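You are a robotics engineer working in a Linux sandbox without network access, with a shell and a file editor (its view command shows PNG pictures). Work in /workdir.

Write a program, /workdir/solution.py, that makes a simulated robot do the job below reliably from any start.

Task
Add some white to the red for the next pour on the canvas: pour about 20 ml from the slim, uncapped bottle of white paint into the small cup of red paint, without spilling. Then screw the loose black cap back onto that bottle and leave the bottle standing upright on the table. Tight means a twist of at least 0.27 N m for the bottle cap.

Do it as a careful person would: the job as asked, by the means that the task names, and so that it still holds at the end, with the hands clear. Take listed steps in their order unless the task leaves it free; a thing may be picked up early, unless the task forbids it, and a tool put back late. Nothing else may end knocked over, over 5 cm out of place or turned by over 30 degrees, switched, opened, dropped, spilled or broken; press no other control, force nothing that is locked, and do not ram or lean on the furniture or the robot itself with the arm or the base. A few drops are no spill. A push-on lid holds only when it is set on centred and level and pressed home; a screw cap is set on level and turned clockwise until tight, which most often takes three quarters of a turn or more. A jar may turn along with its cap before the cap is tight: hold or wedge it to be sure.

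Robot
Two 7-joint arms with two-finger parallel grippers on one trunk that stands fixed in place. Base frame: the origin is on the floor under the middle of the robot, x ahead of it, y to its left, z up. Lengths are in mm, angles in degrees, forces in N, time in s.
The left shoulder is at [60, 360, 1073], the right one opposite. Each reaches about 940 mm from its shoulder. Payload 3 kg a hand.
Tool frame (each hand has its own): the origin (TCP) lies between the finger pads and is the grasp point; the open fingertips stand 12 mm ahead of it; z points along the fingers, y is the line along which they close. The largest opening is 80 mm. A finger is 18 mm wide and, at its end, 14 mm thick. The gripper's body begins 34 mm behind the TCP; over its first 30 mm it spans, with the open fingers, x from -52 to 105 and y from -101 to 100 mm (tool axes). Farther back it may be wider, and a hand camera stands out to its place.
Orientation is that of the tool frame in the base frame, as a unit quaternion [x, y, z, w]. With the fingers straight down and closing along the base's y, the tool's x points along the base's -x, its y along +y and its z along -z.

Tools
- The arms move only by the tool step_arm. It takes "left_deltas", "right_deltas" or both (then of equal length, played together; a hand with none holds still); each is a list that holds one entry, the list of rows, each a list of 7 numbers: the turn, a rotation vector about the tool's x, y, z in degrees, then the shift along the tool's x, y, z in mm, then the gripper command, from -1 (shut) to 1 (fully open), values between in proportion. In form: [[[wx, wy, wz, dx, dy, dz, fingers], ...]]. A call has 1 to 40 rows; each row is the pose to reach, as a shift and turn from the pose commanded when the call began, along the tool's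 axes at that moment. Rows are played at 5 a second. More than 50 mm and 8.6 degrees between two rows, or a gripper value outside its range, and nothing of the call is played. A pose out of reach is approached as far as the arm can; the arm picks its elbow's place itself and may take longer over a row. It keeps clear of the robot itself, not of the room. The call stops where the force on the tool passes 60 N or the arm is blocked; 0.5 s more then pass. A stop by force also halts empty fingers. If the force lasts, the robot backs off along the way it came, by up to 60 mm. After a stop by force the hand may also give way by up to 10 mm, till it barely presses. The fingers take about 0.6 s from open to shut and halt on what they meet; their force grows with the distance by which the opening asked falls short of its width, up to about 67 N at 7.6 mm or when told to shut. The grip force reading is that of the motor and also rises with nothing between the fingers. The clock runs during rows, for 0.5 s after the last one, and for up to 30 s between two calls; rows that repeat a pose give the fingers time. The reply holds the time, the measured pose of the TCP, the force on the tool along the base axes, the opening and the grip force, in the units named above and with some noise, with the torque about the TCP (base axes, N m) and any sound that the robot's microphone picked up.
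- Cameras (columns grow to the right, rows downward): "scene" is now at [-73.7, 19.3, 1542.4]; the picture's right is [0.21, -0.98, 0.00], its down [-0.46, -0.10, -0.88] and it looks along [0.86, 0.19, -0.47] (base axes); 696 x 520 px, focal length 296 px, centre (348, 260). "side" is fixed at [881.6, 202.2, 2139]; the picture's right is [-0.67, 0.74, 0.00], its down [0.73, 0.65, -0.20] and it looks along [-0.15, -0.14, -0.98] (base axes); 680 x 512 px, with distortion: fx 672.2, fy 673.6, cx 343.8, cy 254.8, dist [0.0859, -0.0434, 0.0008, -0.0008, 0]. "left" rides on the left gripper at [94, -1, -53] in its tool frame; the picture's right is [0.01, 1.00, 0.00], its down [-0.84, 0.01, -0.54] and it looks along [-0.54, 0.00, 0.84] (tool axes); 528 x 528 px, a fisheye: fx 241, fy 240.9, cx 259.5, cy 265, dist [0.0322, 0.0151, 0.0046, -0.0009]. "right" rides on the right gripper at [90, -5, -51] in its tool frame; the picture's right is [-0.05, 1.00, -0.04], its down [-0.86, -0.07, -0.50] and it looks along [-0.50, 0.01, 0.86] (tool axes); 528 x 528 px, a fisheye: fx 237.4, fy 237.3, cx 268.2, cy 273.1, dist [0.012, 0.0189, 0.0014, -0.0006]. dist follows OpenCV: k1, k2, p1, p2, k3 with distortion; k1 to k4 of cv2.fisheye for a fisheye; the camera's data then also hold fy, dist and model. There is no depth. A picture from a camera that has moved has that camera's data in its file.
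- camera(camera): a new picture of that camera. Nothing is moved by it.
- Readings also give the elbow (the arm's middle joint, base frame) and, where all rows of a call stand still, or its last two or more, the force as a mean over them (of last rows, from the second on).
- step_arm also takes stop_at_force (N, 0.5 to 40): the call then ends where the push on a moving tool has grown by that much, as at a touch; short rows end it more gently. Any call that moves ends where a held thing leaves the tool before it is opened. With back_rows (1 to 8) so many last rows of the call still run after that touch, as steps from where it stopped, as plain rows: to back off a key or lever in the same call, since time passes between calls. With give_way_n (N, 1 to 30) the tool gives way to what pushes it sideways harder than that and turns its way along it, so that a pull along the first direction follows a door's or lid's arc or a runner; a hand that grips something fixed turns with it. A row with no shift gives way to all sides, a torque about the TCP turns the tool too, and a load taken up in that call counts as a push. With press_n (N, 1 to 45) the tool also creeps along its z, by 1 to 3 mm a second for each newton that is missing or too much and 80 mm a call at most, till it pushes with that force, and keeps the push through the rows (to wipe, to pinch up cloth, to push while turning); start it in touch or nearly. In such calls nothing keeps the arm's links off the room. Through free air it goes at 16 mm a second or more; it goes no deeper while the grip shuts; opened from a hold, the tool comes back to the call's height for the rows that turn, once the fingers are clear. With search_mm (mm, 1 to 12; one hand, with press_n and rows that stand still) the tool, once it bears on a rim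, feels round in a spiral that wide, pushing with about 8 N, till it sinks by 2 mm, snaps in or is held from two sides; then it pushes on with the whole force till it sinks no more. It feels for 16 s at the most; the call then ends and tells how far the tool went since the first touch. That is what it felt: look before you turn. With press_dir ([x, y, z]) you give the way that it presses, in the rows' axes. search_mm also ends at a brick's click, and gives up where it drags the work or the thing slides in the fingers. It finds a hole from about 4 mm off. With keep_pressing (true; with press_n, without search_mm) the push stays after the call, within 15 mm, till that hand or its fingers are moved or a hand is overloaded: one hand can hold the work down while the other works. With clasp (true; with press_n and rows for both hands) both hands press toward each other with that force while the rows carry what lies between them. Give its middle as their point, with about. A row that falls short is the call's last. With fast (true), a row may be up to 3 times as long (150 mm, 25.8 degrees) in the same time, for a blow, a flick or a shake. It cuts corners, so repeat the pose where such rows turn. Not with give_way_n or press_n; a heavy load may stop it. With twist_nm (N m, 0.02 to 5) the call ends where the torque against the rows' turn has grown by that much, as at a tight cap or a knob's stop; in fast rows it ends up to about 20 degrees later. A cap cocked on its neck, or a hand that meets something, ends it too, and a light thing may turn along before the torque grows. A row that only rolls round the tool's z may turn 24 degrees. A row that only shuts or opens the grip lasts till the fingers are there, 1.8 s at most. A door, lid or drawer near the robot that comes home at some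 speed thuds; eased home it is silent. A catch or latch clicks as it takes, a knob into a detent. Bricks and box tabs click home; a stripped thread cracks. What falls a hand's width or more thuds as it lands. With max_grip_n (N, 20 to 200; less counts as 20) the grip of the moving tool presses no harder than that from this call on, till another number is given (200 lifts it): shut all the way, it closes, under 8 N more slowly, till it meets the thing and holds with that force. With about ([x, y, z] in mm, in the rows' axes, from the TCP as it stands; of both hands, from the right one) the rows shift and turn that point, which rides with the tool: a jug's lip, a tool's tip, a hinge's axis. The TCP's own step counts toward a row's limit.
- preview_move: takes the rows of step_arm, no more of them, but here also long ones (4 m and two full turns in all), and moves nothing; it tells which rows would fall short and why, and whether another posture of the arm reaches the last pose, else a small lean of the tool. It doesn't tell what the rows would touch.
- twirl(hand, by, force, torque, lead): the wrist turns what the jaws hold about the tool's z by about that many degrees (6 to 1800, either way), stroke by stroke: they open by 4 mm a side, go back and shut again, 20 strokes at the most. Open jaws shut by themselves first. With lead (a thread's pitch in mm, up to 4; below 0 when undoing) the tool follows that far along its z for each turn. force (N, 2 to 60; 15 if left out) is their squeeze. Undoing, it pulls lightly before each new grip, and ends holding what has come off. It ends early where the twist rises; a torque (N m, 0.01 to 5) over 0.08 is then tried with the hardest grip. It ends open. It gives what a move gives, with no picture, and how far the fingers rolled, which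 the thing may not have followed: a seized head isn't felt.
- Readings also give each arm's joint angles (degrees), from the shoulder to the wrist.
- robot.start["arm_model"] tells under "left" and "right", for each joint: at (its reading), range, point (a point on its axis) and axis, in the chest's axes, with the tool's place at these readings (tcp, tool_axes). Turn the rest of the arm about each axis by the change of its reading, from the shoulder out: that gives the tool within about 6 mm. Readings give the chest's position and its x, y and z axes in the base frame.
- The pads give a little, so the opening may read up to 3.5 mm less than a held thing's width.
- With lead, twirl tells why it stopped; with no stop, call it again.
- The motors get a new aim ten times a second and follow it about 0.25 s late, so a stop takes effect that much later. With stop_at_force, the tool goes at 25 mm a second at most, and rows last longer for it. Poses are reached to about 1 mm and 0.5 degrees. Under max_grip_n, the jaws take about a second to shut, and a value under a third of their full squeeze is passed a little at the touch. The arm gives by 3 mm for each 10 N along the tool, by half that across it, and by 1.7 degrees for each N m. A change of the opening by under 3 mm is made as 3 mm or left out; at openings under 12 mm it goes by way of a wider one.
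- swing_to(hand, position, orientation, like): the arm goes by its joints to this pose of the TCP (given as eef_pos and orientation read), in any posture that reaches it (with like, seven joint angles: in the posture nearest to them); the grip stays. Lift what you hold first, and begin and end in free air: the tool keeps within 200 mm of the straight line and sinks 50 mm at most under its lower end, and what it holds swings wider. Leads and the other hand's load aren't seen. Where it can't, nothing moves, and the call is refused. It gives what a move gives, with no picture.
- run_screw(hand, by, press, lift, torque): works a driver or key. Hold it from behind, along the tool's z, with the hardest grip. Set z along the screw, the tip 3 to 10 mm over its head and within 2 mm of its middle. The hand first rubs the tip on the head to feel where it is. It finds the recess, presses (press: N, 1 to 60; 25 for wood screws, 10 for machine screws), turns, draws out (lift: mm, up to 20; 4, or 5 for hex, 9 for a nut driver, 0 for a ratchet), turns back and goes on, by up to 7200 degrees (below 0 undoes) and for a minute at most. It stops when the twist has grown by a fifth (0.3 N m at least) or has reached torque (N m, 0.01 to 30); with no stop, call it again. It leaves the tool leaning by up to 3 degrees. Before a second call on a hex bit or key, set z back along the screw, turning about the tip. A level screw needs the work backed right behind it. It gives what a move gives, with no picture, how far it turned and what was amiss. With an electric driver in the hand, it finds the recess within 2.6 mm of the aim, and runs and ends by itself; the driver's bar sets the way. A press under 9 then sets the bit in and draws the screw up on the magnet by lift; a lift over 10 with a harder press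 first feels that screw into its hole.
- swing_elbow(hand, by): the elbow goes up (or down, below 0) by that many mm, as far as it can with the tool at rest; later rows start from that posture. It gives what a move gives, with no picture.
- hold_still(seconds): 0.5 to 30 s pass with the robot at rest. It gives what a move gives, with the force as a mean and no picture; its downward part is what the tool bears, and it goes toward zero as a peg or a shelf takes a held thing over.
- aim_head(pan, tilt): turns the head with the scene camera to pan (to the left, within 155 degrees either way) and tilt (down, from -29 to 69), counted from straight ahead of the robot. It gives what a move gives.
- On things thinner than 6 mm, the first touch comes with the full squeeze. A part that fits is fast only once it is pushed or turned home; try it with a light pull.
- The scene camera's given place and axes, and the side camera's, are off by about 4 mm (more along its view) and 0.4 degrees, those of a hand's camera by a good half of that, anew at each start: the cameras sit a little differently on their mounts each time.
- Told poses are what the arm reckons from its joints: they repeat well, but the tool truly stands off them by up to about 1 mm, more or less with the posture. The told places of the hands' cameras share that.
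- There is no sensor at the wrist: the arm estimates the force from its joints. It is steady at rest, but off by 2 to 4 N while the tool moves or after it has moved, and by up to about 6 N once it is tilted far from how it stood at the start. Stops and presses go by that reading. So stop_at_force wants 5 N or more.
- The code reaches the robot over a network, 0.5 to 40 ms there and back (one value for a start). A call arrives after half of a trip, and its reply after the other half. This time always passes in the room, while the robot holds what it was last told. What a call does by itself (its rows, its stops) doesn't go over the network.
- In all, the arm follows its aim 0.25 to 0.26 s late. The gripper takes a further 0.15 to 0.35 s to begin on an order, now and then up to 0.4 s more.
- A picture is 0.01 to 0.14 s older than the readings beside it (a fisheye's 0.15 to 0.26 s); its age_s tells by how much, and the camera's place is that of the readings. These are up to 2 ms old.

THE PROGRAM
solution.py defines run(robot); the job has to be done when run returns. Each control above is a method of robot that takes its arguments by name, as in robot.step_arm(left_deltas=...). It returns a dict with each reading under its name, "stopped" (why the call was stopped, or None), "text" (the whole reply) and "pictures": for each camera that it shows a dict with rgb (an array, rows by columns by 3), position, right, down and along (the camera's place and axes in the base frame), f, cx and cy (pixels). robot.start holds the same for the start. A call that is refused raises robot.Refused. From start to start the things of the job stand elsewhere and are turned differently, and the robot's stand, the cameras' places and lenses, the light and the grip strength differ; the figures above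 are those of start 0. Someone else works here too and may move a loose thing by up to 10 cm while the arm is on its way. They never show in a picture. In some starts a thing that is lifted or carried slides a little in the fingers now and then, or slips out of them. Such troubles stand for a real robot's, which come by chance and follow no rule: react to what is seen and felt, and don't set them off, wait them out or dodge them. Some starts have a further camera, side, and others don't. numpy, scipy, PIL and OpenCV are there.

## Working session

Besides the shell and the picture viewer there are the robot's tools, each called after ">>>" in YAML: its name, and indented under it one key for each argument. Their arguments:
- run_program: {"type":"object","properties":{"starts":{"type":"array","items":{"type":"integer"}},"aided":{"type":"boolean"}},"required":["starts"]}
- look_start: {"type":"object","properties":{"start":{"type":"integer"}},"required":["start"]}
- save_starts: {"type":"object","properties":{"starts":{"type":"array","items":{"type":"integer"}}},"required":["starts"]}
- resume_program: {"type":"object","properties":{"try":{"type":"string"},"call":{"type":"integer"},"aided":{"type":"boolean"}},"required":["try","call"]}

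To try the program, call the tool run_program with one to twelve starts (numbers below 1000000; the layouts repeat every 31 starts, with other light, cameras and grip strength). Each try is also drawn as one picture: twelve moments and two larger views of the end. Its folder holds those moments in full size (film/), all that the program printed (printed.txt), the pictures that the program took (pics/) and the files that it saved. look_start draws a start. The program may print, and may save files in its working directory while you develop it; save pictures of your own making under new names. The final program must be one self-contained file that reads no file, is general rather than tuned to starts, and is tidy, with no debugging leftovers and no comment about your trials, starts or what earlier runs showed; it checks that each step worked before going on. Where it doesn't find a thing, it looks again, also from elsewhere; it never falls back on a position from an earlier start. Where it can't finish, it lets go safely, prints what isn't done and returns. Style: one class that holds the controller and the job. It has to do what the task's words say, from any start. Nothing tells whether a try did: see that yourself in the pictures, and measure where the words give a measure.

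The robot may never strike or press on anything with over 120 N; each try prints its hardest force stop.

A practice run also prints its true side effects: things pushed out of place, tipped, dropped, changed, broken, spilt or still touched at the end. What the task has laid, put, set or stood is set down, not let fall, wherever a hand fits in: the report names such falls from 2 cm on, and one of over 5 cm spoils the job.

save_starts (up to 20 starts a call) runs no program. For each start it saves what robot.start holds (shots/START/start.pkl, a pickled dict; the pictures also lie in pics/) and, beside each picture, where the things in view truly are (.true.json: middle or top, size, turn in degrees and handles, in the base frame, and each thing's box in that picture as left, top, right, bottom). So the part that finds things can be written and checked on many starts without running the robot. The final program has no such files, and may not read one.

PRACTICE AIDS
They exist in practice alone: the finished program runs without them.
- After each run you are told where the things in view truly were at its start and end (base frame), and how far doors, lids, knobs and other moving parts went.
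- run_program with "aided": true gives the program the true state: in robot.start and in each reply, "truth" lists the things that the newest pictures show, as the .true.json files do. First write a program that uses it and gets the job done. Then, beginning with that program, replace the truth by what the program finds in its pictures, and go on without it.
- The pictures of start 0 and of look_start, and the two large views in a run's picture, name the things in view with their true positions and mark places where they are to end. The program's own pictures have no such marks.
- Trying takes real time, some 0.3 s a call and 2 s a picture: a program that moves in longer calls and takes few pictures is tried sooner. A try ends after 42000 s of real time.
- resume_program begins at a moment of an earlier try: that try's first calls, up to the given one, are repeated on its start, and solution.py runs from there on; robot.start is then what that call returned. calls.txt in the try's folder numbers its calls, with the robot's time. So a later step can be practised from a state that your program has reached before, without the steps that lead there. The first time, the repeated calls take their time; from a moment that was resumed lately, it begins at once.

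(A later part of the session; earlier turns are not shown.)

```bash
cd /workdir && ls && wc -l src/*.py && cat src/a_base.py src/b_const.py src/c_geom.py src/d_arm.py
```

```text
cam.py
dev
disp.py
dv.py
e1.py
e2.py
e3.py
e4.py
e5.py
e6.py
e7.py
ed.py
events.py
k2.py
kin.py
lc
lg
lib.py
lv.py
mkmaps.py
mkw
mont.py
pics
pk.py
pl.py
runs
shots
simplan.py
simplan2.py
smoke.py
solution.py
src
src_025
src_old
start0
stick.py
summ.py
t.py
t1.py
t10.py
t11.py
t12.py
t13.py
t14.py
t15.py
t16.py
t17.py
t18.py
t19.py
t2.py
t20.py
t20b.py
t21.py
t22.py
t23.py
t24.py
t25.py
t26.py
t27.py
t28.py
t29.py
t3.py
t30.py
t31.py
t32.py
t33.py
t34.py
t4.py
t5.py
t6.py
t7.py
t8.py
t9.py
v
wg.py
wv.py
   15 src/a_base.py
   34 src/b_const.py
  137 src/c_geom.py
   73 src/d_arm.py
  250 src/e_see.py
  307 src/m_job.py
  127 src/n_look.py
  135 src/o_bottle.py
  104 src/p_pour.py
  191 src/q_cap.py
 1373 total
"""Pour about 20 ml of white paint into the cup of red paint, then screw the cap onto the bottle.

Lengths are in mm, angles in degrees and volumes in ml. Places are in the base frame unless they
are said to be in a tool frame.
"""
from types import SimpleNamespace

import cv2
import numpy as np
from scipy import ndimage
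from scipy.optimize import least_squares
from scipy.spatial.transform import Rotation

UP = np.array([0.0, 0.0, 1.0])
HANDS = ("left", "right")

# The robot
PAD_CORNER = (7.15, 9.35, -3.45)  # the seam between pad and finger: tool x, depth behind the pad's face, tool z
FINGER_AHEAD = 12.0
STRAIGHT_ELBOW = 28.0
HAND_BALLS = np.array(
    [(x, side * y, z, radius) for side in (-1, 1) for x, y, z, radius in
     [(0, 47, 2, 12), (0, 55, -14, 13), (0, 64, -27, 14), (0, 83, -54, 24), (0, 75, -78, 30), (0, 42, -64, 32),
      (45, 45, -120, 26)]]
    + [(0, 0, -64, 32), (-35, 0, -58, 21), (95, 0, -62, 25), (60, 0, -85, 20), (0, 0, -120, 48),
       (0, 0, -165, 50), (0, 0, -215, 55)], float)

# The things, at their usual size
TABLE_HEIGHT, TABLE_THICKNESS = 800.0, 35.0
BOTTLE_RADIUS, BOTTLE_HEIGHT, LABEL_TOP, NECK_RADIUS = 26.7, 152.0, 92.0, 11.5
PAINT_RADIUS = 25.5  # of the paint's surface in the bottle
ML_PER_MM = np.pi * PAINT_RADIUS ** 2 / 1000
CUP_RADIUS, CUP_FOOT_RADIUS, CUP_HEIGHT = 35.0, 25.5, 52.5
CAP_RADIUS, CAP_HEIGHT = 14.8, 15.4
CAP_SEATED, CAP_HOME = 10.0, 12.9  # how far the cap's rim lies under the mouth: set on, and screwed down

# The job
DOSE, SHORTFALL = 20.0, 2.5
USUAL_LEVEL = 34.0
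ML_PER_DEGREE, FLOW_TIME = 4.5, 5.5  # what runs out in this many seconds for each degree of tilt
TIGHT = 0.45  # N m, well over the 0.27 that are asked for
GRIP_HEIGHT, GRIP_PITCH, GRIP_OPENING = 59.0, 4.0, 40.0
USUAL_MOUTH = (BOTTLE_HEIGHT - GRIP_HEIGHT) * UP
STAND_OFF, CARRY_HEIGHT, OVERHEAD, HANDOVER_HEIGHT = 90.0, 80.0, 210.0, 300.0
LOOK_TILT, LAST_TILT = 60.0, 112.0
NARROW_ROOM, WIDE_ROOM = 110.0, 200.0
CAP_AHEAD = 16.0  # how far the held cap's far face lies ahead of the TCP
STROKE = 70.0
ATTEMPTS = 10


# ---------------------------------------------------------------- geometry

def turn(axis, degrees):
    """The matrix of a turn about an axis."""
    axis = np.asarray(axis, float)
    return Rotation.from_rotvec(axis / np.linalg.norm(axis) * np.radians(degrees)).as_matrix()


def heading(degrees):
    """The level unit vector (or vectors) at this azimuth."""
    a = np.radians(degrees)
    return np.stack([np.cos(a), np.sin(a), np.zeros_like(a)], -1)


def azimuth(vector):
    return np.degrees(np.arctan2(vector[..., 1], vector[..., 0]))


def unit(vector):
    return vector / np.maximum(np.linalg.norm(vector, axis=-1, keepdims=True), 1e-9)


def apart(a, b):
    """The level distance between two places."""
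    return np.linalg.norm((np.asarray(a) - np.asarray(b))[..., :2], axis=-1)


def spokes(count):
    return heading(np.arange(count) * 360.0 / count)


def grid(xs, ys, zs):
    return np.stack(np.meshgrid(xs, ys, zs, indexing="ij"), -1).astype(float)


# ---------------------------------------------------------------- pictures

def make_view(picture):
    """A picture with its camera's data, and the image planes that the searches work on."""
    u, _, vt = np.linalg.svd(np.array([picture["right"], picture["down"], picture["along"]], float))
    rgb = np.asarray(picture["rgb"], np.float32)
    fisheye = picture.get("model") == "fisheye"
    return SimpleNamespace(
        rgb=rgb, grey=rgb.mean(2), place=np.array(picture["position"], float), axes=u @ vt,
        focal=np.array([picture["f"], picture.get("fy", picture["f"])]),
        centre=np.array([picture["cx"], picture["cy"]]) - 0.5,
        lens=np.array(picture["dist"], float) if fisheye else None,
        valid=np.ones(rgb.shape[:2], np.float32))


def seen_from(view, origin, axes):
    """The view with its camera's data in another frame."""
    return SimpleNamespace(**{**vars(view), "place": axes.T @ (view.place - origin), "axes": view.axes @ axes})


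def project(view, points):
    """The pixels (column, row) at which the view shows the points."""
    local = (points - view.place) @ view.axes.T
    if view.lens is None:
        flat = local[..., :2] / np.maximum(local[..., 2:], 1e-3)
    else:
        off_axis = np.maximum(np.hypot(local[..., 0], local[..., 1]), 1e-9)
        angle = np.arctan2(off_axis, local[..., 2])
        square, k = np.minimum(angle, 1.6) ** 2, view.lens
        bent = angle * (1 + square * (k[0] + square * (k[1] + square * (k[2] + square * k[3]))))
        flat = local[..., :2] * (bent / off_axis)[..., None]
    return flat * view.focal + view.centre


def read(image, pixels):
    """The values of an image plane at these pixels; zero outside the picture."""
    return ndimage.map_coordinates(image, [pixels[..., 1], pixels[..., 0]], order=1)


def fit_edges(sights, outline, guess, reaches, stiffness=0.0):
    """Fit a model to the places where an image falls off most steeply.

    sights is a list of (view, image). outline(view, parameters) gives points on the model's edges,
    the edges' directions there, and directions toward their dim side. Each round looks as many
    pixels to either side as its entry of reaches says. Returns the parameters, the share of edge
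    points that agree with them, and the median contrast at those.
    """
    guess = np.array(guess, float)
    best = guess
    for reach in reaches:
        steps = np.arange(-reach - 1.5, reach + 1.6, 0.25)
        found = []
        for view, image in sights:
            points, along, outward = outline(view, best)
            pixels = project(view, points)
            normal = unit(project(view, points + 0.1 * along) - pixels)[:, ::-1] * [1, -1]
            normal *= np.sign(((project(view, points + 0.1 * outward) - pixels) * normal).sum(1))[:, None]
            lines = pixels[:, None] + normal[:, None] * steps[:, None]
            fall = -4 * ndimage.gaussian_filter1d(read(image, lines), 3, axis=1, order=1)[:, 6:-6]
            shift = steps[6:-6][fall.argmax(1)]
            usable = (read(view.valid, lines).min(1) > 0.99) & (np.abs(shift) < reach) & (fall.max(1) > 0)
            found.append((view, pixels + normal * shift[:, None], normal, usable, fall.max(1)))
        usable = np.concatenate([f[3] for f in found])
        if usable.sum() < 8:
            return best, 0.0, 0.0

        def misfit(parameters):
            errors = [((project(view, outline(view, parameters)[0]) - aim) * normal).sum(1)[use]
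                      for view, aim, normal, use, _ in found]
            return np.concatenate(errors + [(parameters - guess) * stiffness])

        fit = least_squares(misfit, best, loss="cauchy", f_scale=max(0.4, reach / 6))
        best = fit.x
    agree = np.abs(fit.fun[:usable.sum()]) < 0.9
    contrast = np.concatenate([f[4] for f in found])[usable][agree]
    return best, agree.sum() / len(usable), float(np.median(contrast)) if agree.any() else 0.0


def camera_offset(view, gap):
    """How far a hand camera stands from its told place, judged by the seams behind the finger pads.

    The view is given in the tool frame. Returns None where the seams aren't seen.
    """
    x, depth, z = PAD_CORNER
    run = np.linspace(1.5, 14, 12)[:, None]
    points, along, inward = [], [], []
    for side in (-1, 1):
        for direction in ([0, 0, 1.0], [-1.0, 0, 0]):
            points.append([x, side * (gap / 2 + depth), z] + run * direction)
            along.append(0 * run + direction)
            inward.append(0 * run + [0, -side, 0])
    points, along, inward = (np.concatenate(part) for part in (points, along, inward))
    image = np.log(cv2.GaussianBlur(view.grey, (0, 0), 0.8) + 20)
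    span = np.arange(-12, 12.1, 1.0)
    offsets = grid(span, span, span).reshape(-1, 1, 3)
    step = (read(image, project(view, points - 1.2 * inward - offsets))
            - read(image, project(view, points + 1.2 * inward - offsets)))
    start = offsets[np.minimum(step, 0.5).sum(1).argmax(), 0]
    offset, share, _ = fit_edges([(view, view.grey)], lambda _, d: (points - d, along, inward), start, (3, 2))
    return offset if share > 0.7 else None


# ---------------------------------------------------------------- arms

def level_tool(yaw):
    """Tool axes with the fingers all but level, pointing at this azimuth, and the camera on top."""
    return turn(UP, yaw) @ turn([0, 1, 0], GRIP_PITCH) @ np.array([[0.0, 0, 1], [0, -1, 0], [1, 0, 0]])


def down_tool(yaw, lean=0.0):
    """Tool axes with the fingers down and the camera facing this azimuth; lean tips the fingers that way."""
    return turn(UP, yaw) @ turn([0, 1, 0], -lean) @ np.diag([-1.0, 1.0, -1.0])


def make_arm(start, hand):
    model, chest = start["arm_model"][hand], np.array(start["chest position"])
    to_base = np.array(start["chest axes"])
    return SimpleNamespace(
        at=np.array(model["at"]), limits=np.array(model["range"]), mirror=1 if hand == "left" else -1,
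        points=np.array(model["point"]) @ to_base + chest, axes=unit(np.array(model["axis"]) @ to_base),
        tcp=np.array(model["tcp"]) @ to_base + chest, tool=(np.array(model["tool_axes"]) @ to_base).T)


def arm_frames(arm, joints):
    """For each row of joint angles: the tool's place and axes, and the joints' points and axes."""
    count = len(joints)
    rotation, shift = np.tile(np.eye(3), (count, 1, 1)), np.zeros((count, 3))
    points, axes = [], []
    for point, axis, change in zip(arm.points, arm.axes, np.radians(joints - arm.at).T):
        points.append(rotation @ point + shift)
        axes.append(rotation @ axis)
        rotation = rotation @ Rotation.from_rotvec(change[:, None] * axis).as_matrix()
        shift = points[-1] - rotation @ point
    return rotation @ arm.tcp + shift, rotation @ arm.tool, np.stack(points, 1), np.stack(axes, 1)


def arm_reach(arm, joints, places, tools, rounds=14):
    """Bring each posture to its pose by small joint steps.

    Returns the postures and their slack: the degrees left to the nearest joint limit or to a
    stretched elbow, below zero where the pose isn't reached.
    """
    low, high = arm.limits.T.copy()
    low[3] = STRAIGHT_ELBOW
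    for _ in range(rounds):
        tcp, tool, points, axes = arm_frames(arm, joints)
        twist = Rotation.from_matrix(tools @ tool.transpose(0, 2, 1)).as_rotvec()
        error = np.concatenate([(places - tcp) / 300, twist], 1)
        rates = np.concatenate([np.cross(axes, tcp[:, None] - points) / 300, axes], 2)
        step = rates @ np.linalg.solve(rates.transpose(0, 2, 1) @ rates + 1e-3 * np.eye(6), error[..., None])
        step = np.degrees(step[..., 0])
        joints = np.clip(joints + step / np.maximum(1, np.abs(step).max(1, keepdims=True) / 20), low, high)
    slack = np.minimum(joints - low, high - joints).min(1)
    return joints, np.where(np.abs(error).max(1) < 0.005, slack, -99.0)


def arm_balls(arm, joints):
    """For each posture, balls (x, y, z, radius) that fill out the open hand, the wrist and the forearm."""
    tcp, tool, points, axes = arm_frames(arm, joints)
    wrist, elbow, across = points[:, 5], points[:, 3], -arm.mirror * axes[:, 5]
    links = [wrist, wrist + 80 * across, wrist + 80 * across + 0.25 * (elbow - wrist), (wrist + elbow) / 2, elbow]
    centres = np.concatenate([tcp[:, None] + HAND_BALLS[:, :3] @ tool.transpose(0, 2, 1), np.stack(links, 1)], 1)
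    radii = np.concatenate([HAND_BALLS[:, 3], [58, 52, 50, 70, 75]])
    return np.concatenate([centres, np.broadcast_to(radii[:, None], (*centres.shape[:2], 1))], 2)


def room_left(balls, posts):
    """For each set of balls, the least distance to any upright cylinder (x, y, top, radius)."""
    posts = np.array(posts, float).reshape(-1, 4)
    beside = apart(balls[:, :, None], posts) - posts[:, 3]
    above = balls[:, :, None, 2] - posts[:, 2]
    distance = np.hypot(np.maximum(beside, 0), np.maximum(above, 0)) + np.minimum(np.maximum(beside, above), 0)
    return (distance - balls[:, :, None, 3]).min((1, 2), initial=999.0)
```

```bash
cd /workdir && cat src/e_see.py src/m_job.py
```

```text
def clear_sight(view, gap):
    """The part of a hand camera's picture that the hand itself leaves free. The view is in the tool frame."""
    rows, columns = view.grey.shape
    off_centre = np.hypot(np.arange(columns) - view.centre[0], np.arange(rows)[:, None] - view.centre[1])
    mask = (off_centre < np.percentile(off_centre[view.grey > 30], 99.9) - 3).astype(np.float32)
    edge = project(view, grid([20], np.linspace(-110, 110, 23), [-35]).reshape(-1, 3))
    shapes = [np.vstack([edge, [columns + 50, 2 * rows], [-50, 2 * rows]])]
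    for side in (-1, 1):
        corners = [(x, side * (gap / 2 + y), z) for x in (-10, 10) for y, z in [(-2, 13), (14, 13), (34, -36), (8, -36)]]
        shapes.append(cv2.convexHull(project(view, np.array(corners, float)).astype(np.float32)))
    for shape in shapes:
        cv2.fillPoly(mask, [np.round(shape).astype(np.int32)], 0)
    return mask


def colour_cast(view):
    """The colour that this camera gives the table's black top, scaled to a mean of one."""
    pixels = project(view, grid(np.arange(730, 870, 8), np.arange(-240, 420, 8), [TABLE_HEIGHT]))
    pixels = pixels[read(view.valid, pixels) > 0.99]
    return np.array([np.median(read(view.rgb[..., c], pixels) / (read(view.grey, pixels) + 0.01)) for c in range(3)])


def add_planes(view, cast):
    """Take the colour cast out, and work out how white and how red each pixel is."""
    view.rgb = view.rgb / cast.astype(np.float32)
    red, green, blue = cv2.split(cv2.GaussianBlur(view.rgb, (0, 0), 0.7))
    view.white = np.minimum(np.minimum(red, green), blue)
    view.red = red - 1.15 * green


# ---------------------------------------------------------------- finding things

def silhouette(view, foot, radii, heights, counts):
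    """The outline of an upright cone for fit_edges: counts gives the points on its foot, each side and its top."""
    foot = np.asarray(foot, float)[..., None, :]
    toward = view.place - foot
    flare = (radii[1] - radii[0]) / (heights[1] - heights[0])
    width = radii[0] + flare * (toward[..., 2] - heights[0])
    half = np.degrees(np.arccos(np.clip(width / np.maximum(apart(view.place, foot), 1), -1, 1)))
    low, side, top = ((np.arange(n) + 0.5) / max(n, 1) for n in counts)
    angle = np.concatenate([half * (2 * low - 1), half + 0 * side, -half + 0 * side, half + (360 - 2 * half) * top], -1)
    rise = np.concatenate([0 * low, side, side, 1 + 0 * top])[:, None]
    outward = heading(azimuth(toward) + angle)
    points = foot + np.interp(rise, [0, 1], radii) * outward + np.interp(rise, [0, 1], heights) * UP
    return points, np.where((rise > 0) & (rise < 1), UP + flare * outward, np.cross(UP, outward)), outward


def ring(centre, radius, count=72):
    """A level circle for fit_edges."""
    outward = spokes(count)
    return centre[..., None, :] + radius * outward, np.cross(UP, outward), outward


def cup_outline(view, foot, scale=1.0):
    return silhouette(view, foot, (CUP_FOOT_RADIUS * scale, CUP_RADIUS * scale), (0, CUP_HEIGHT * scale), (6, 4, 14))


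def bottle_outline(view, foot, scale=1.0):
    return silhouette(view, foot, (BOTTLE_RADIUS * scale,) * 2, (2, 0.8 * LABEL_TOP * scale), (12, 8, 0))


def likely_feet(sights, full_step, outline, feet, count):
    """The feet, well apart from each other, at which an outline stands out best in the images."""
    feet = feet.reshape(-1, 3)
    total, weight = np.zeros(len(feet)), np.zeros(len(feet))
    for view, image in sights:
        points, _, outward = outline(view, feet)
        inside, outside = project(view, points - 5 * outward), project(view, points + 5 * outward)
        seen = read(view.valid, (inside + outside) / 2)
        total += (seen * np.clip((read(image, inside) - read(image, outside)) / full_step, 0, 1)).sum(1)
        weight += (0.3 + 0.7 * seen).sum(1)
    scores, found = total / weight, []
    for _ in range(count):
        found.append((feet[scores.argmax()], scores.max()))
        scores = np.where(apart(feet, found[-1][0]) < 30, 0, scores)
    return found


def find_standing(sights, full_step, outline, feet, tries=3):
    """The foot of the thing with this outline, and how sure that is (0 to 1)."""
    fits = [(fit_edges(sights, outline, foot, (4, 2), stiffness=np.array([0, 0, 0.3 if len(sights) > 1 else 30])), score)
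            for foot, score in likely_feet(sights, full_step, outline, feet, tries)]
    return max(((foot, share * score) for (foot, share, _), score in fits), key=lambda fit: fit[1])


def front_edge(views, table):
    """A point on the table's front edge and the level direction from there onto the table."""
    starts = grid(np.arange(520, 780, 2.0), [50], [table - TABLE_THICKNESS]).reshape(-1, 1, 1, 3)
    inward = heading(np.arange(-25, 25.1, 0.5))[:, None]
    lines = starts + np.cross(UP, inward) * np.arange(-300, 351, 25)[:, None]
    step = 0
    for view in views:
        image = np.log(cv2.GaussianBlur(view.rgb.max(2), (0, 0), 1.0) + 10)
        floor, face = (read(image, project(view, lines + side * 7 * inward)) for side in (-1, 1))
        step = step + np.percentile(floor - face, 30, axis=-1)
    start, direction = np.unravel_index(step.argmax(), step.shape)
    return starts[start, 0, 0], inward[direction, 0]


def unlike_table(views, places):
    """Which places look lighter than the black table, and which look coloured, in every view that shows them."""
    light = coloured = covered = True
    for view in views:
        pixels = project(view, places)
        rgb = np.stack([read(cv2.blur(view.rgb[..., c], (3, 3)), pixels) for c in range(3)], -1)
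        hidden = read(view.valid, pixels) < 0.5
        dark, bright = np.percentile(rgb.max(-1)[~hidden], [25, 95])
        light = rgb.max(-1) > 0.7 * dark + 0.3 * bright
        vivid = np.ptp(rgb, axis=-1) > 0.4 * rgb.max(-1) + 5
        covered, coloured = covered & (light | vivid | hidden), coloured & (vivid | hidden)
    return covered, coloured


def find_disc(view, middle, span):
    """Look for the lying cap within span of a place: upright it shows as a plain disc, upturned as a thin ring.

    Returns the middle of its upper face, how well it shows (0 to 1), and whether it is upturned.
    """
    steps = np.arange(-span - 20, span + 21.0)
    places = middle + grid(steps, steps, [0])[:, :, 0]
    pixels = project(view, places)
    image = np.log(cv2.GaussianBlur(read(view.grey, pixels), (0, 0), 1.0) + 10)
    dark = (read(view.valid, pixels) > 0.5) & (image < np.median(image) + 1.0)
    down, across = np.gradient(image - 0.7 * cv2.GaussianBlur(image, (0, 0), 2.5))
    slope = across + 1j * down
    strength = np.abs(slope) / np.hypot(np.abs(slope), 0.02)
    around = np.arange(-20, 21) + 1j * np.arange(-20, 21)[:, None]

    def circle(radius, power):
        weights = np.exp(-0.5 * (np.abs(around) - radius) ** 2)
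        field = strength * np.exp(1j * power * np.angle(slope))
        kernel = weights / weights.sum() * np.exp(1j * power * np.angle(-around))
        return cv2.filter2D(field.real, -1, kernel.real) + cv2.filter2D(field.imag, -1, kernel.imag)

    outer, inner = ([circle(radius, power) for power in (1, 2, 4)] for radius in (CAP_RADIUS, CAP_RADIUS - 2.4))
    core = np.abs(around) < CAP_RADIUS - 3.3
    upright = 0.2 * outer[0] + 0.5 * outer[1] + 0.3 * outer[2] - 0.5 * cv2.filter2D(strength, -1, core / core.sum())
    upturned = 0.5 * np.minimum(outer[0], -inner[0]) + 0.25 * (inner[1] + inner[2]) - 0.15
    allowed = (cv2.blur(dark.astype(float), (33, 33)) > 0.85) & (np.abs(places - middle).max(-1) < span + 0.5)
    scores = np.maximum(upright, upturned) * allowed
    best = np.unravel_index(scores.argmax(), scores.shape)
    return places[best], scores[best], upturned[best] > upright[best]


# ---------------------------------------------------------------- things at close range

def wire_model(arcs, side):
    """Points and directions along level arcs and along an upright line and its mirror image.

    An arc is (radius, height, first angle, last angle, count); side is (x, y, lowest z, highest z, count).
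    """
    points, along = [], []
    for radius, height, first, last, count in arcs:
        outward = heading(np.linspace(first, last, count))
        points.append(radius * outward + height * UP)
        along.append(np.sign(last - first) * np.cross(UP, outward))
    for sign in (1, -1):
        points.append(grid([side[0]], [sign * side[1]], np.linspace(*side[2:])).reshape(-1, 3))
        along.append(0 * points[-1] + sign * UP)
    return np.concatenate(points), np.concatenate(along)


def bottle_wires():
    """The edges of the collar, the neck and the label in a level hand's axes, from the bottle's mouth."""
    return wire_model([(14.2, -18.2, 110, 250, 14), (10.9, -16.5, 125, 235, 8), (11.3, -18.3, -60, 60, 10),
                       (11.5, -16.0, -65, 65, 10), (11.5, -0.8, 120, 240, 8), (26.4, -56.5, 0, 348, 30)],
                      (-2.6, 11.5, -13, -1.5, 10))


def cap_wires(eye, bare):
    """The cap's outline, clockwise, from the middle of its rim.

    eye is the camera's height over the rim; no finger hides the cap's sides up to the height bare.
    """
    top = (115, 245) if eye < CAP_HEIGHT else (95, -95)
    rim = (245, 115) if eye > 0 else (-95, 95)
    return wire_model([(14.0, CAP_HEIGHT, *top, 14), (14.4, 0, *rim, 14)], (-4.6, 14.3, 1, bare, 8))


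def match_wires(view, wires, start, stages, faint=0.012, dark_inside=False):
    """The pose (x, y, z, turn about y) at which the wires lie best on edges, and how well they do (0 to 1).

    Each stage tries a grid round the best pose so far: it gives the spans, then the steps. Edges
    with less contrast than faint count for less.
    """
    power = 1 if dark_inside else 2
    down, across = np.gradient(np.log(cv2.GaussianBlur(view.grey, (0, 0), 1.2) + 20))
    slope = across + 1j * down
    field = view.valid * np.abs(slope) / np.hypot(np.abs(slope), faint) * np.exp(1j * power * np.angle(slope))
    best = np.array(start, float)
    for spans, steps in stages:
        offsets = [step * np.arange(-(span // step), span // step + 1) for span, step in zip(spans, steps)]
        places, results = best[:3] + grid(*offsets[:3]).reshape(-1, 1, 3), []
        for lean in best[3] + offsets[3]:
            points, along = (part @ turn([0, 1, 0], lean).T for part in wires)
            pixels = project(view, places + points)
            normal = (unit(project(view, places + points + 0.1 * along) - pixels) @ [-1j, 1]) ** power
            scores = (read(field.real, pixels) * normal.real + read(field.imag, pixels) * normal.imag).mean(1)
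            results.append((scores.max(), *places[scores.argmax(), 0], lean))
        score, best = max(results)[0], np.array(max(results)[1:])
    return best, score


def find_rim(view, guess, span):
    """The middle of the cup's rim, seen from above within span of the guess; None where it isn't seen."""
    def outline(_, middle):
        return ring(middle, CUP_RADIUS + 0.6)

    sights, steps = [(view, view.red)], np.arange(-span, span + 1, 4)
    start, score = likely_feet(sights, 15, outline, guess + grid(steps, steps, [0]), 1)[0]
    fits = [fit_edges(sights, outline, middle, reaches, stiffness=np.array([0, 0, 0.5]))
            for middle, reaches in ((guess, (6, 3, 2)), (start, (14, 5, 2)))]
    rim, share, contrast = max(fits, key=lambda fit: fit[1] * (fit[2] > 4))
    seen = read(view.valid, project(view, outline(view, rim)[0])).mean()
    return rim if score > 0.3 + 0.3 * seen and share > 0.1 + 0.3 * seen and contrast > 4 else None


def paint_level(view, mouth, guess, span):
    """How high the paint stands in the upright bottle, within span of the guess, and how well it shows (0 to 1).

    The view looks down through the shoulder at the paint's far edge; the label's top gives the bottle's exact place.
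    """
    label = ring(-56.5 * UP, 26.4)[:2]
    mouth = match_wires(view, label, [*mouth, 0], [((2, 2, 2, 0), (0.4, 0.4, 0.4, 1)),
                                                   ((0.45, 0.45, 0.45, 0), (0.1, 0.1, 0.1, 1))], faint=0.3)[0][:3]
    levels = guess + np.arange(-span, span, 0.1)
    outward = heading(azimuth(mouth - view.place) + np.linspace(-100, 100, 80))
    points = mouth + (levels[:, None, None] - BOTTLE_HEIGHT) * UP + PAINT_RADIUS * outward
    pixels = project(view, points)
    inward = unit(project(view, points + 0.1 * np.cross(UP, outward)) - pixels) @ [-1j, 1]
    image = np.log(cv2.GaussianBlur(view.grey, (0, 0), 1.0) + 20)
    down, across = np.gradient(image - 0.7 * cv2.GaussianBlur(image, (0, 0), 2.5))
    slope = (read(across, pixels) + 1j * read(down, pixels)) / inward
    scores = (np.abs(slope) / np.hypot(np.abs(slope), 0.008) * np.exp(-0.5 * (np.angle(slope) / 0.3) ** 2)).mean(1)
    near = np.abs(levels - levels[scores.argmax()]) < 1.5
    return levels[near][slope.real.mean(1)[near].argmax()], scores.max()


def neck_whiteness(view, mouth, axis):
    """Along the lowest line of the tipped bottle's neck: how like the paint in its shoulder it looks (0 at best)."""
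    low = unit(axis[2] * axis - UP)

    def colours(depths, radius):
        points = mouth - depths[:, None, None] * axis + radius * low + np.linspace(-3, 3, 13)[:, None] * np.cross(axis, low)
        return np.log(np.stack([read(view.rgb[..., c], project(view, points)).mean(1) for c in range(3)], -1) + 20)

    unlike = colours(np.arange(2, 13.1, 0.5), NECK_RADIUS - 2.2) - np.median(colours(np.arange(28, 44), NECK_RADIUS), 0)
    return unlike.min(1) - 2 * np.ptp(unlike, axis=1)


# ---------------------------------------------------------------- the job

class PaintJob:
    """The controller and the job. A step that can't be done raises RuntimeError."""

    def __init__(self, robot):
        self.robot = robot
        self.state = dict(robot.start)
        self.arms = {hand: make_arm(robot.start, hand) for hand in HANDS}
        self.aim = {hand: self.pose(hand) for hand in HANDS}
        self.opening = {hand: 80.0 for hand in HANDS}
        self.camera_offsets, self.colour_casts = {}, {}

        self.table = None  # the height of its top
        self.edge = None  # a point on its front edge, and the direction onto it
        self.bottle = self.cup = self.cap = None  # the middles of their feet, where they last stood
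        self.clutter = []  # upright cylinders (x, y, top, radius)
        self.covered_spots = self.free_spots = None
        self.doubted = []  # places at which the bottle was seen, but not got hold of

        self.holder = None  # the hand that holds the bottle
        self.wrist_side = self.grip_yaw = None
        self.mouth, self.lean = USUAL_MOUTH, 0.0  # the held bottle's place and forward lean in the hand's frame
        self.lifted = False
        self.first_levels = {}  # of the paint in the bottle, by the height that they were seen from
        self.portions = 0
        self.poured, self.gauged = 0.0, False  # what has run out, and whether the level has been read since
        self.cap_room = NARROW_ROOM  # how far from the lying cap the bottle has to stand
< truncated lines 281-301 >
...e[hand + "_joint angles"])

    def gap(self, hand):
        return self.state[hand + "_finger_gap"]

    def off_aim(self, hand, pose):
        """How far the hand stands from a pose, in mm and in degrees."""
        place, tool = self.pose(hand)
        return np.linalg.norm(place - pose[0]), np.degrees(Rotation.from_matrix(tool.T @ pose[1]).magnitude())

    def play(self, hand, poses, **options):
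        """Go through the poses, a row each. Returns why the motion stopped early, or None."""
        for first in range(0, len(poses), 40):
            chunk = poses[first:first + 40]
            origin, axes = self.aim[hand]
            rows = [[*np.degrees(Rotation.from_matrix(axes.T @ tool).as_rotvec()).tolist(),
                     *(axes.T @ (place - origin)).tolist(), float(self.opening[hand]) / 40 - 1]
                    for place, tool in chunk]
            stopped = self.call("step_arm", **{hand + "_deltas": [rows]}, **options)["stopped"]
            shift, angle = self.off_aim(hand, chunk[-1])
            self.aim[hand] = self.pose(hand) if stopped or shift > 2.5 or angle > 1.2 else chunk[-1]
            if stopped:
                return stopped
        return None

    def line(self, hand, place, tool, step, swing):
        origin, axes = self.aim[hand]
        twist = Rotation.from_matrix(axes.T @ (axes if tool is None else tool)).as_rotvec()
        count = int(max(np.linalg.norm(place - origin) / step, np.degrees(np.linalg.norm(twist)) / swing)) + 1
        shares = np.convolve(np.ones(count), np.ones(min(count, 3))).cumsum()
        return [(origin + s * (place - origin), axes @ Rotation.from_rotvec(s * twist).as_matrix())
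                for s in shares / shares[-1]]

    def follow(self, hand, poses):
        """Play poses that lead through free air."""
        stopped = self.play(hand, poses)
        shift, angle = self.off_aim(hand, poses[-1])
        if stopped or shift > 8 or angle > 3:
            raise RuntimeError(f"the {hand} hand didn't get where it was sent ({stopped or 'out of reach'})")

    def move(self, hand, place, tool=None, step=35.0, swing=6.0):
        self.follow(hand, self.line(hand, place, tool, step, swing))

    def shift(self, hand, by, step=35.0):
        self.move(hand, self.aim[hand][0] + by, step=step)

    def settle(self, hand, place, tool):
        """Go to a pose, and take out what the arm misses it by."""
        self.move(hand, place, tool, step=15)
        for _ in range(3):
            if self.off_aim(hand, (place, tool))[0] < 0.6:
                break
            self.play(hand, [(self.aim[hand][0] + 0.8 * (place - self.pose(hand)[0]), tool)])

    def touch_down(self, hand, depth):
        """Lower the hand till it meets something, by this much at most. Returns whether it did."""
        place, tool = self.aim[hand]
        steps = np.linspace(0, depth, int(depth / 2) + 2)[1:]
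        return self.play(hand, [(place - s * UP, tool) for s in steps], stop_at_force=6) is not None

    def swing(self, hand, place, tool, posture):
        reply = self.call("swing_to", hand=hand, position=place.tolist(), like=posture.tolist(),
                          orientation=Rotation.from_matrix(tool).as_quat().tolist())
        self.aim[hand] = self.pose(hand)
        if reply["stopped"] or self.off_aim(hand, (place, tool))[0] > 10:
            raise RuntimeError(f"the {hand} arm didn't get where it was swung ({reply['stopped']})")

    def fingers(self, hand, opening):
        self.opening[hand] = min(opening, 80.0)
        self.play(hand, [self.aim[hand]] * 2)

    def release(self, hand):
        """Open a little, by stages, so that nothing that clings to a pad is flung."""
        for opening in self.gap(hand) + np.array([4, 7.5, 11, 16]):
            self.fingers(hand, opening)

    def hover(self, hand, place, yaw=0.0):
        """Bring the empty hand to a place high over the table, fingers down."""
        arm, place, tool = self.arms[hand], np.array(place, float), down_tool(yaw)
        if self.aim[hand][1][2, 2] < -0.7:
            self.move(hand, place, tool, step=45, swing=8)
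        else:
            posture, _ = arm_reach(arm, np.array([[0.0, 0, 0, 110, 0, 70, 0]]), place[None], tool[None])
            self.swing(hand, place, tool, posture[0])

    def rise(self, hand, height):
        """Go straight up, unless the hand is that high over the table already."""
        missing = self.table + height - self.aim[hand][0][2]
        if missing > 5:
            self.play(hand, self.line(hand, self.aim[hand][0] + missing * UP, None, 30, 6))

    def park(self, hand):
        self.hover(hand, [500, 420 * self.arms[hand].mirror, 1130])

    # ------------------------------------------------------------ planning

    def posts(self, *names):
        """The named things and the clutter, as upright cylinders."""
        sizes = {"bottle": (BOTTLE_HEIGHT + 5, BOTTLE_RADIUS), "cup": (CUP_HEIGHT, CUP_RADIUS),
                 "cap": (CAP_HEIGHT, CAP_RADIUS)}
        return self.clutter + [(*getattr(self, name)[:2], self.table + sizes[name][0], sizes[name][1])
                               for name in names if getattr(self, name) is not None]

    def bearing(self, hand, place):
        return azimuth(place - self.arms[hand].points[0])

    def level_posture(self, hand, place, side):
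        """A rough posture for level fingers; side tells which way the wrist is bent."""
        base = -self.arms[hand].mirror * self.bearing(hand, place)
        return np.array([base + 10 * side, 45, 0, 100, -125 * side, 60, -25 * side])

    def down_posture(self, hand, place, yaw):
        mirror, bearing = self.arms[hand].mirror, self.bearing(hand, place)
        return np.array([-mirror * bearing, 35, 0, 80, 0, 65, mirror * (yaw - bearing)])

    def rate(self, hand, postures, paths, posts):
        """For each path of poses: its least slack in the joints, its least room, and its first posture."""
        arm, joints = self.arms[hand], np.array(postures, float)
        slack = room = np.full(len(paths), 999.0)
        first = None
        for poses in zip(*paths):
            joints, spare = arm_reach(arm, joints, np.array([p[0] for p in poses]), np.array([p[1] for p in poses]))
            first = joints if first is None else first
            balls = arm_balls(arm, joints)
            over_table = (balls[..., 2] - balls[..., 3]).min(1) - self.table
            slack = np.minimum(slack, spare)
            room = np.minimum(room, np.where(over_table < 0, over_table, room_left(balls, posts)))
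        return slack, room, first

    @staticmethod
    def merit(slack, room):
        """Above zero for a path that can be taken; it rises with both margins till they are ample."""
        return np.minimum(np.minimum(1.5 * (slack - 7), room - 3), 25)

    def plan_grasp(self, hand, side):
        """The best way for level fingers to come at the bottle."""
        bends = np.arange(14.0, 92.0, 4.0)
        yaws = self.bearing(hand, self.bottle) + self.arms[hand].mirror * side * bends
        grip = self.bottle + GRIP_HEIGHT * UP
        paths = [[(grip - back * heading(yaw) + lift * UP, level_tool(yaw)) for back, lift in
                  [(STAND_OFF, OVERHEAD), (STAND_OFF, 0), (60, 0), (30, 0), (0, 0), (0, CARRY_HEIGHT)]] for yaw in yaws]
        slack, room, first = self.rate(hand, [self.level_posture(hand, grip, side)] * len(paths), paths,
                                       self.posts("cup", "cap"))
        merit = self.merit(slack, room)
        best = np.argmax(merit - 0.05 * np.abs(bends - 36))
        return SimpleNamespace(merit=merit[best], hand=hand, side=side, yaw=yaws[best], posture=first[best])

    def pour_pose(self, plan, tilt, lift=0.0):
        """The tool's pose with the bottle tipped by tilt and its lip over the cup."""
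        ahead = heading(plan.way)
        upright = turn(UP, plan.yaw) @ turn([0, 1, 0], -self.lean)
        frame = turn(np.cross(UP, ahead), tilt) @ upright
        lip = self.mouth + upright.T @ ahead * NECK_RADIUS
        over_rim = np.interp(tilt, [0, 45, 70, 85, 100], [190, 108, 58, 38, 33]) + plan.lift + lift
        short = np.interp(tilt, [0, LOOK_TILT], [80, 6])
        return self.cup + (CUP_HEIGHT + over_rim) * UP - short * ahead - frame @ lip, frame @ level_tool(0)

    def plan_pour(self, side):
        """The best way for the left hand to tip the bottle so that its own camera looks into the cup."""
        bearing = self.bearing("left", self.cup)
        plans = [SimpleNamespace(yaw=bearing + side * bend, way=bearing + side * bend - slant, tilt=0.0,
                                 lift=max(0, slant - 70), cost=0.05 * abs(bend - 38) + 0.4 * (slant - 50))
                 for bend in range(18, 64, 5) for slant in (50, 56, 62, 70, 80)]
        paths = [[self.pour_pose(plan, tilt) for tilt in np.linspace(0, LAST_TILT, 9)] for plan in plans]
        slack, room, _ = self.rate("left", [self.level_posture("left", self.cup, side)] * len(paths), paths,
                                   self.posts("cup"))
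        for plan, merit in zip(plans, self.merit(slack, room + 10)):
            plan.merit = merit
        return max(plans, key=lambda plan: (plan.merit > 0, plan.merit - plan.cost))

    def from_above(self, spots):
        """The merit of bringing the right hand straight down over a bottle on each of these spots."""
        paths = [[(spot + lift * UP, down_tool(0)) for lift in (OVERHEAD, BOTTLE_HEIGHT)] for spot in spots]
        return self.merit(self.rate("right", [self.down_posture("right", spot, 0) for spot in spots], paths, [])[0], 999)

    def from_the_side(self, hand, side, spots, posts):
        """For each spot, the merit and the yaw of the best way for the level hand to hold the bottle there."""
        yaws = self.bearing(hand, spots)[:, None] + self.arms[hand].mirror * side * np.array([38, 22, 54])
        paths = [[(spot + (GRIP_HEIGHT + lift) * UP - back * heading(yaw), level_tool(yaw))
                  for back, lift in [(0, CARRY_HEIGHT), (0, 0), (45, 0), (STAND_OFF, 0)]]
                 for spot, choices in zip(spots, yaws) for yaw in choices]
        slack, room, _ = self.rate(hand, [self.level_posture(hand, path[0][0], side) for path in paths], paths, posts)
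        merit = self.merit(slack, room - 10).reshape(yaws.shape)
        return merit.max(1), yaws[np.arange(len(spots)), merit.argmax(1)]

    def plan_stand(self, hand, side, purpose):
        """The best free spot for this hand to stand the bottle on.

        The purpose is to "screw" the cap on there, to "wait" while the cap is picked up, or to "regrasp" the
        bottle with the left hand. A spot that also suits the screwing is preferred.
        """
        spots = self.free_spots[apart(self.free_spots, self.cup) > 90]
        if not len(spots):
            raise RuntimeError("there is no free spot on the table to stand the bottle on")
        screwing, posts = self.from_above(spots), self.posts("cup")
        merits = [screwing] if purpose == "screw" else []
        if purpose != "screw" and self.cap is not None:
            spare = apart(spots, self.cap) - (self.cap_room if purpose == "wait" else 50)
            merits.append(np.maximum(0.4 * spare, 0.03 * spare))
            posts += [(*self.cap[:2], self.table + (400 if purpose == "wait" else CAP_HEIGHT), 25)]
        if purpose == "regrasp":
            merits.append(self.from_the_side("left", 1, spots, posts)[0])
        merit, yaws = self.from_the_side(hand, side, spots, posts)
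        merit = np.min(merits + [merit], 0)
        both = np.minimum(merit, screwing)
        cost = np.abs(spots[:, 1]) / 100 + np.maximum(90 - self.behind_edge(spots), 0) / 10
        best = np.argmax(np.where(both > 0, both + 50, merit) - cost)
        return SimpleNamespace(merit=merit[best], spot=spots[best], yaw=yaws[best])

    def plan_hold(self):
        """The best grasp for the left hand, with all that it is to do with the bottle in mind."""
        plans = [self.plan_grasp("left", side) for side in (1, -1)]
        for plan in plans:
            plan.merit = min(plan.merit, self.plan_pour(plan.side).merit, self.plan_stand("left", plan.side, "screw").merit)
            if plan.merit > 3:
                return plan
        return max(plans, key=lambda plan: plan.merit)

    def over_cap(self, hand, place):
        """Where the hand begins its way down to a cap at this place."""
        return place + OVERHEAD * UP - 30 * heading(self.bearing(hand, place))

    def plan_cap_grasp(self, hand, place, fixed_lean=None, alone=False):
        """The best yaw and lean for the hand to come down on a cap; it leans only where it must to reach."""
        bearing = self.bearing(hand, place)
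        options = [(bearing + yaw, lean)
                   for yaws, leans in [(range(-90, 166, 15), [0]), ((-30, 0, 30), (10, 18)), ((-155, 155), (-15, -25, -35))]
                   for yaw in yaws for lean in leans if fixed_lean in (None, lean)]
        posts = self.posts("bottle", "cup")
        if self.holder:
            balls = arm_balls(self.arms["left"], self.joints("left")[None])[0, :-2]
            posts += [(x, y, z + radius, radius) for x, y, z, radius in balls]
        stops = (self.over_cap(hand, place), place + 120 * UP, place + 60 * UP, place + CAP_HEIGHT * UP)
        paths = [[(stop, down_tool(*option)) for stop in stops] for option in options]
        slack, room, _ = self.rate(hand, [self.down_posture(hand, place, yaw) for yaw, _ in options], paths,
                                   [] if alone else posts)
        merit, costs = self.merit(slack, room + 5), []
        for yaw, lean in options:
            tips = place + 35 * heading(np.array([yaw - 90, yaw + 90]))[:, None]
            crowding = 25 - apart(tips, self.covered_spots).min(initial=25)
            costs.append(0.03 * abs(yaw - 45) + crowding + (18 + 0.3 * abs(lean) if lean else 0))
        best = np.argmax(np.where(merit > 0, merit - costs, merit - 100))
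        return SimpleNamespace(merit=merit[best], place=place, yaw=options[best][0], lean=options[best][1])

    def plan_cap_rest(self, hand, lean=None):
        """The best way for this hand to put the cap down so that the right hand can come straight down on it."""
        def worth(plan):
            again = self.plan_cap_grasp("right", plan.place)
            merit = min(plan.merit, again.merit, 12)
            return merit > 0, not again.lean, merit - apart(plan.place, self.cap) / 100 - abs(plan.lean) / 10

        spots = self.free_spots[(apart(self.free_spots, self.bottle) > 105) & (apart(self.free_spots, self.cup) > 90)]
        plans = [self.plan_cap_grasp(hand, spot, lean) for spot in [self.cap, *spots[::len(spots) // 50 + 1]]]
        plans = [plan for plan in plans if plan.merit > -3]
        if not plans:
            raise RuntimeError("there is no room to put the cap down")
        return max(plans, key=worth)
```

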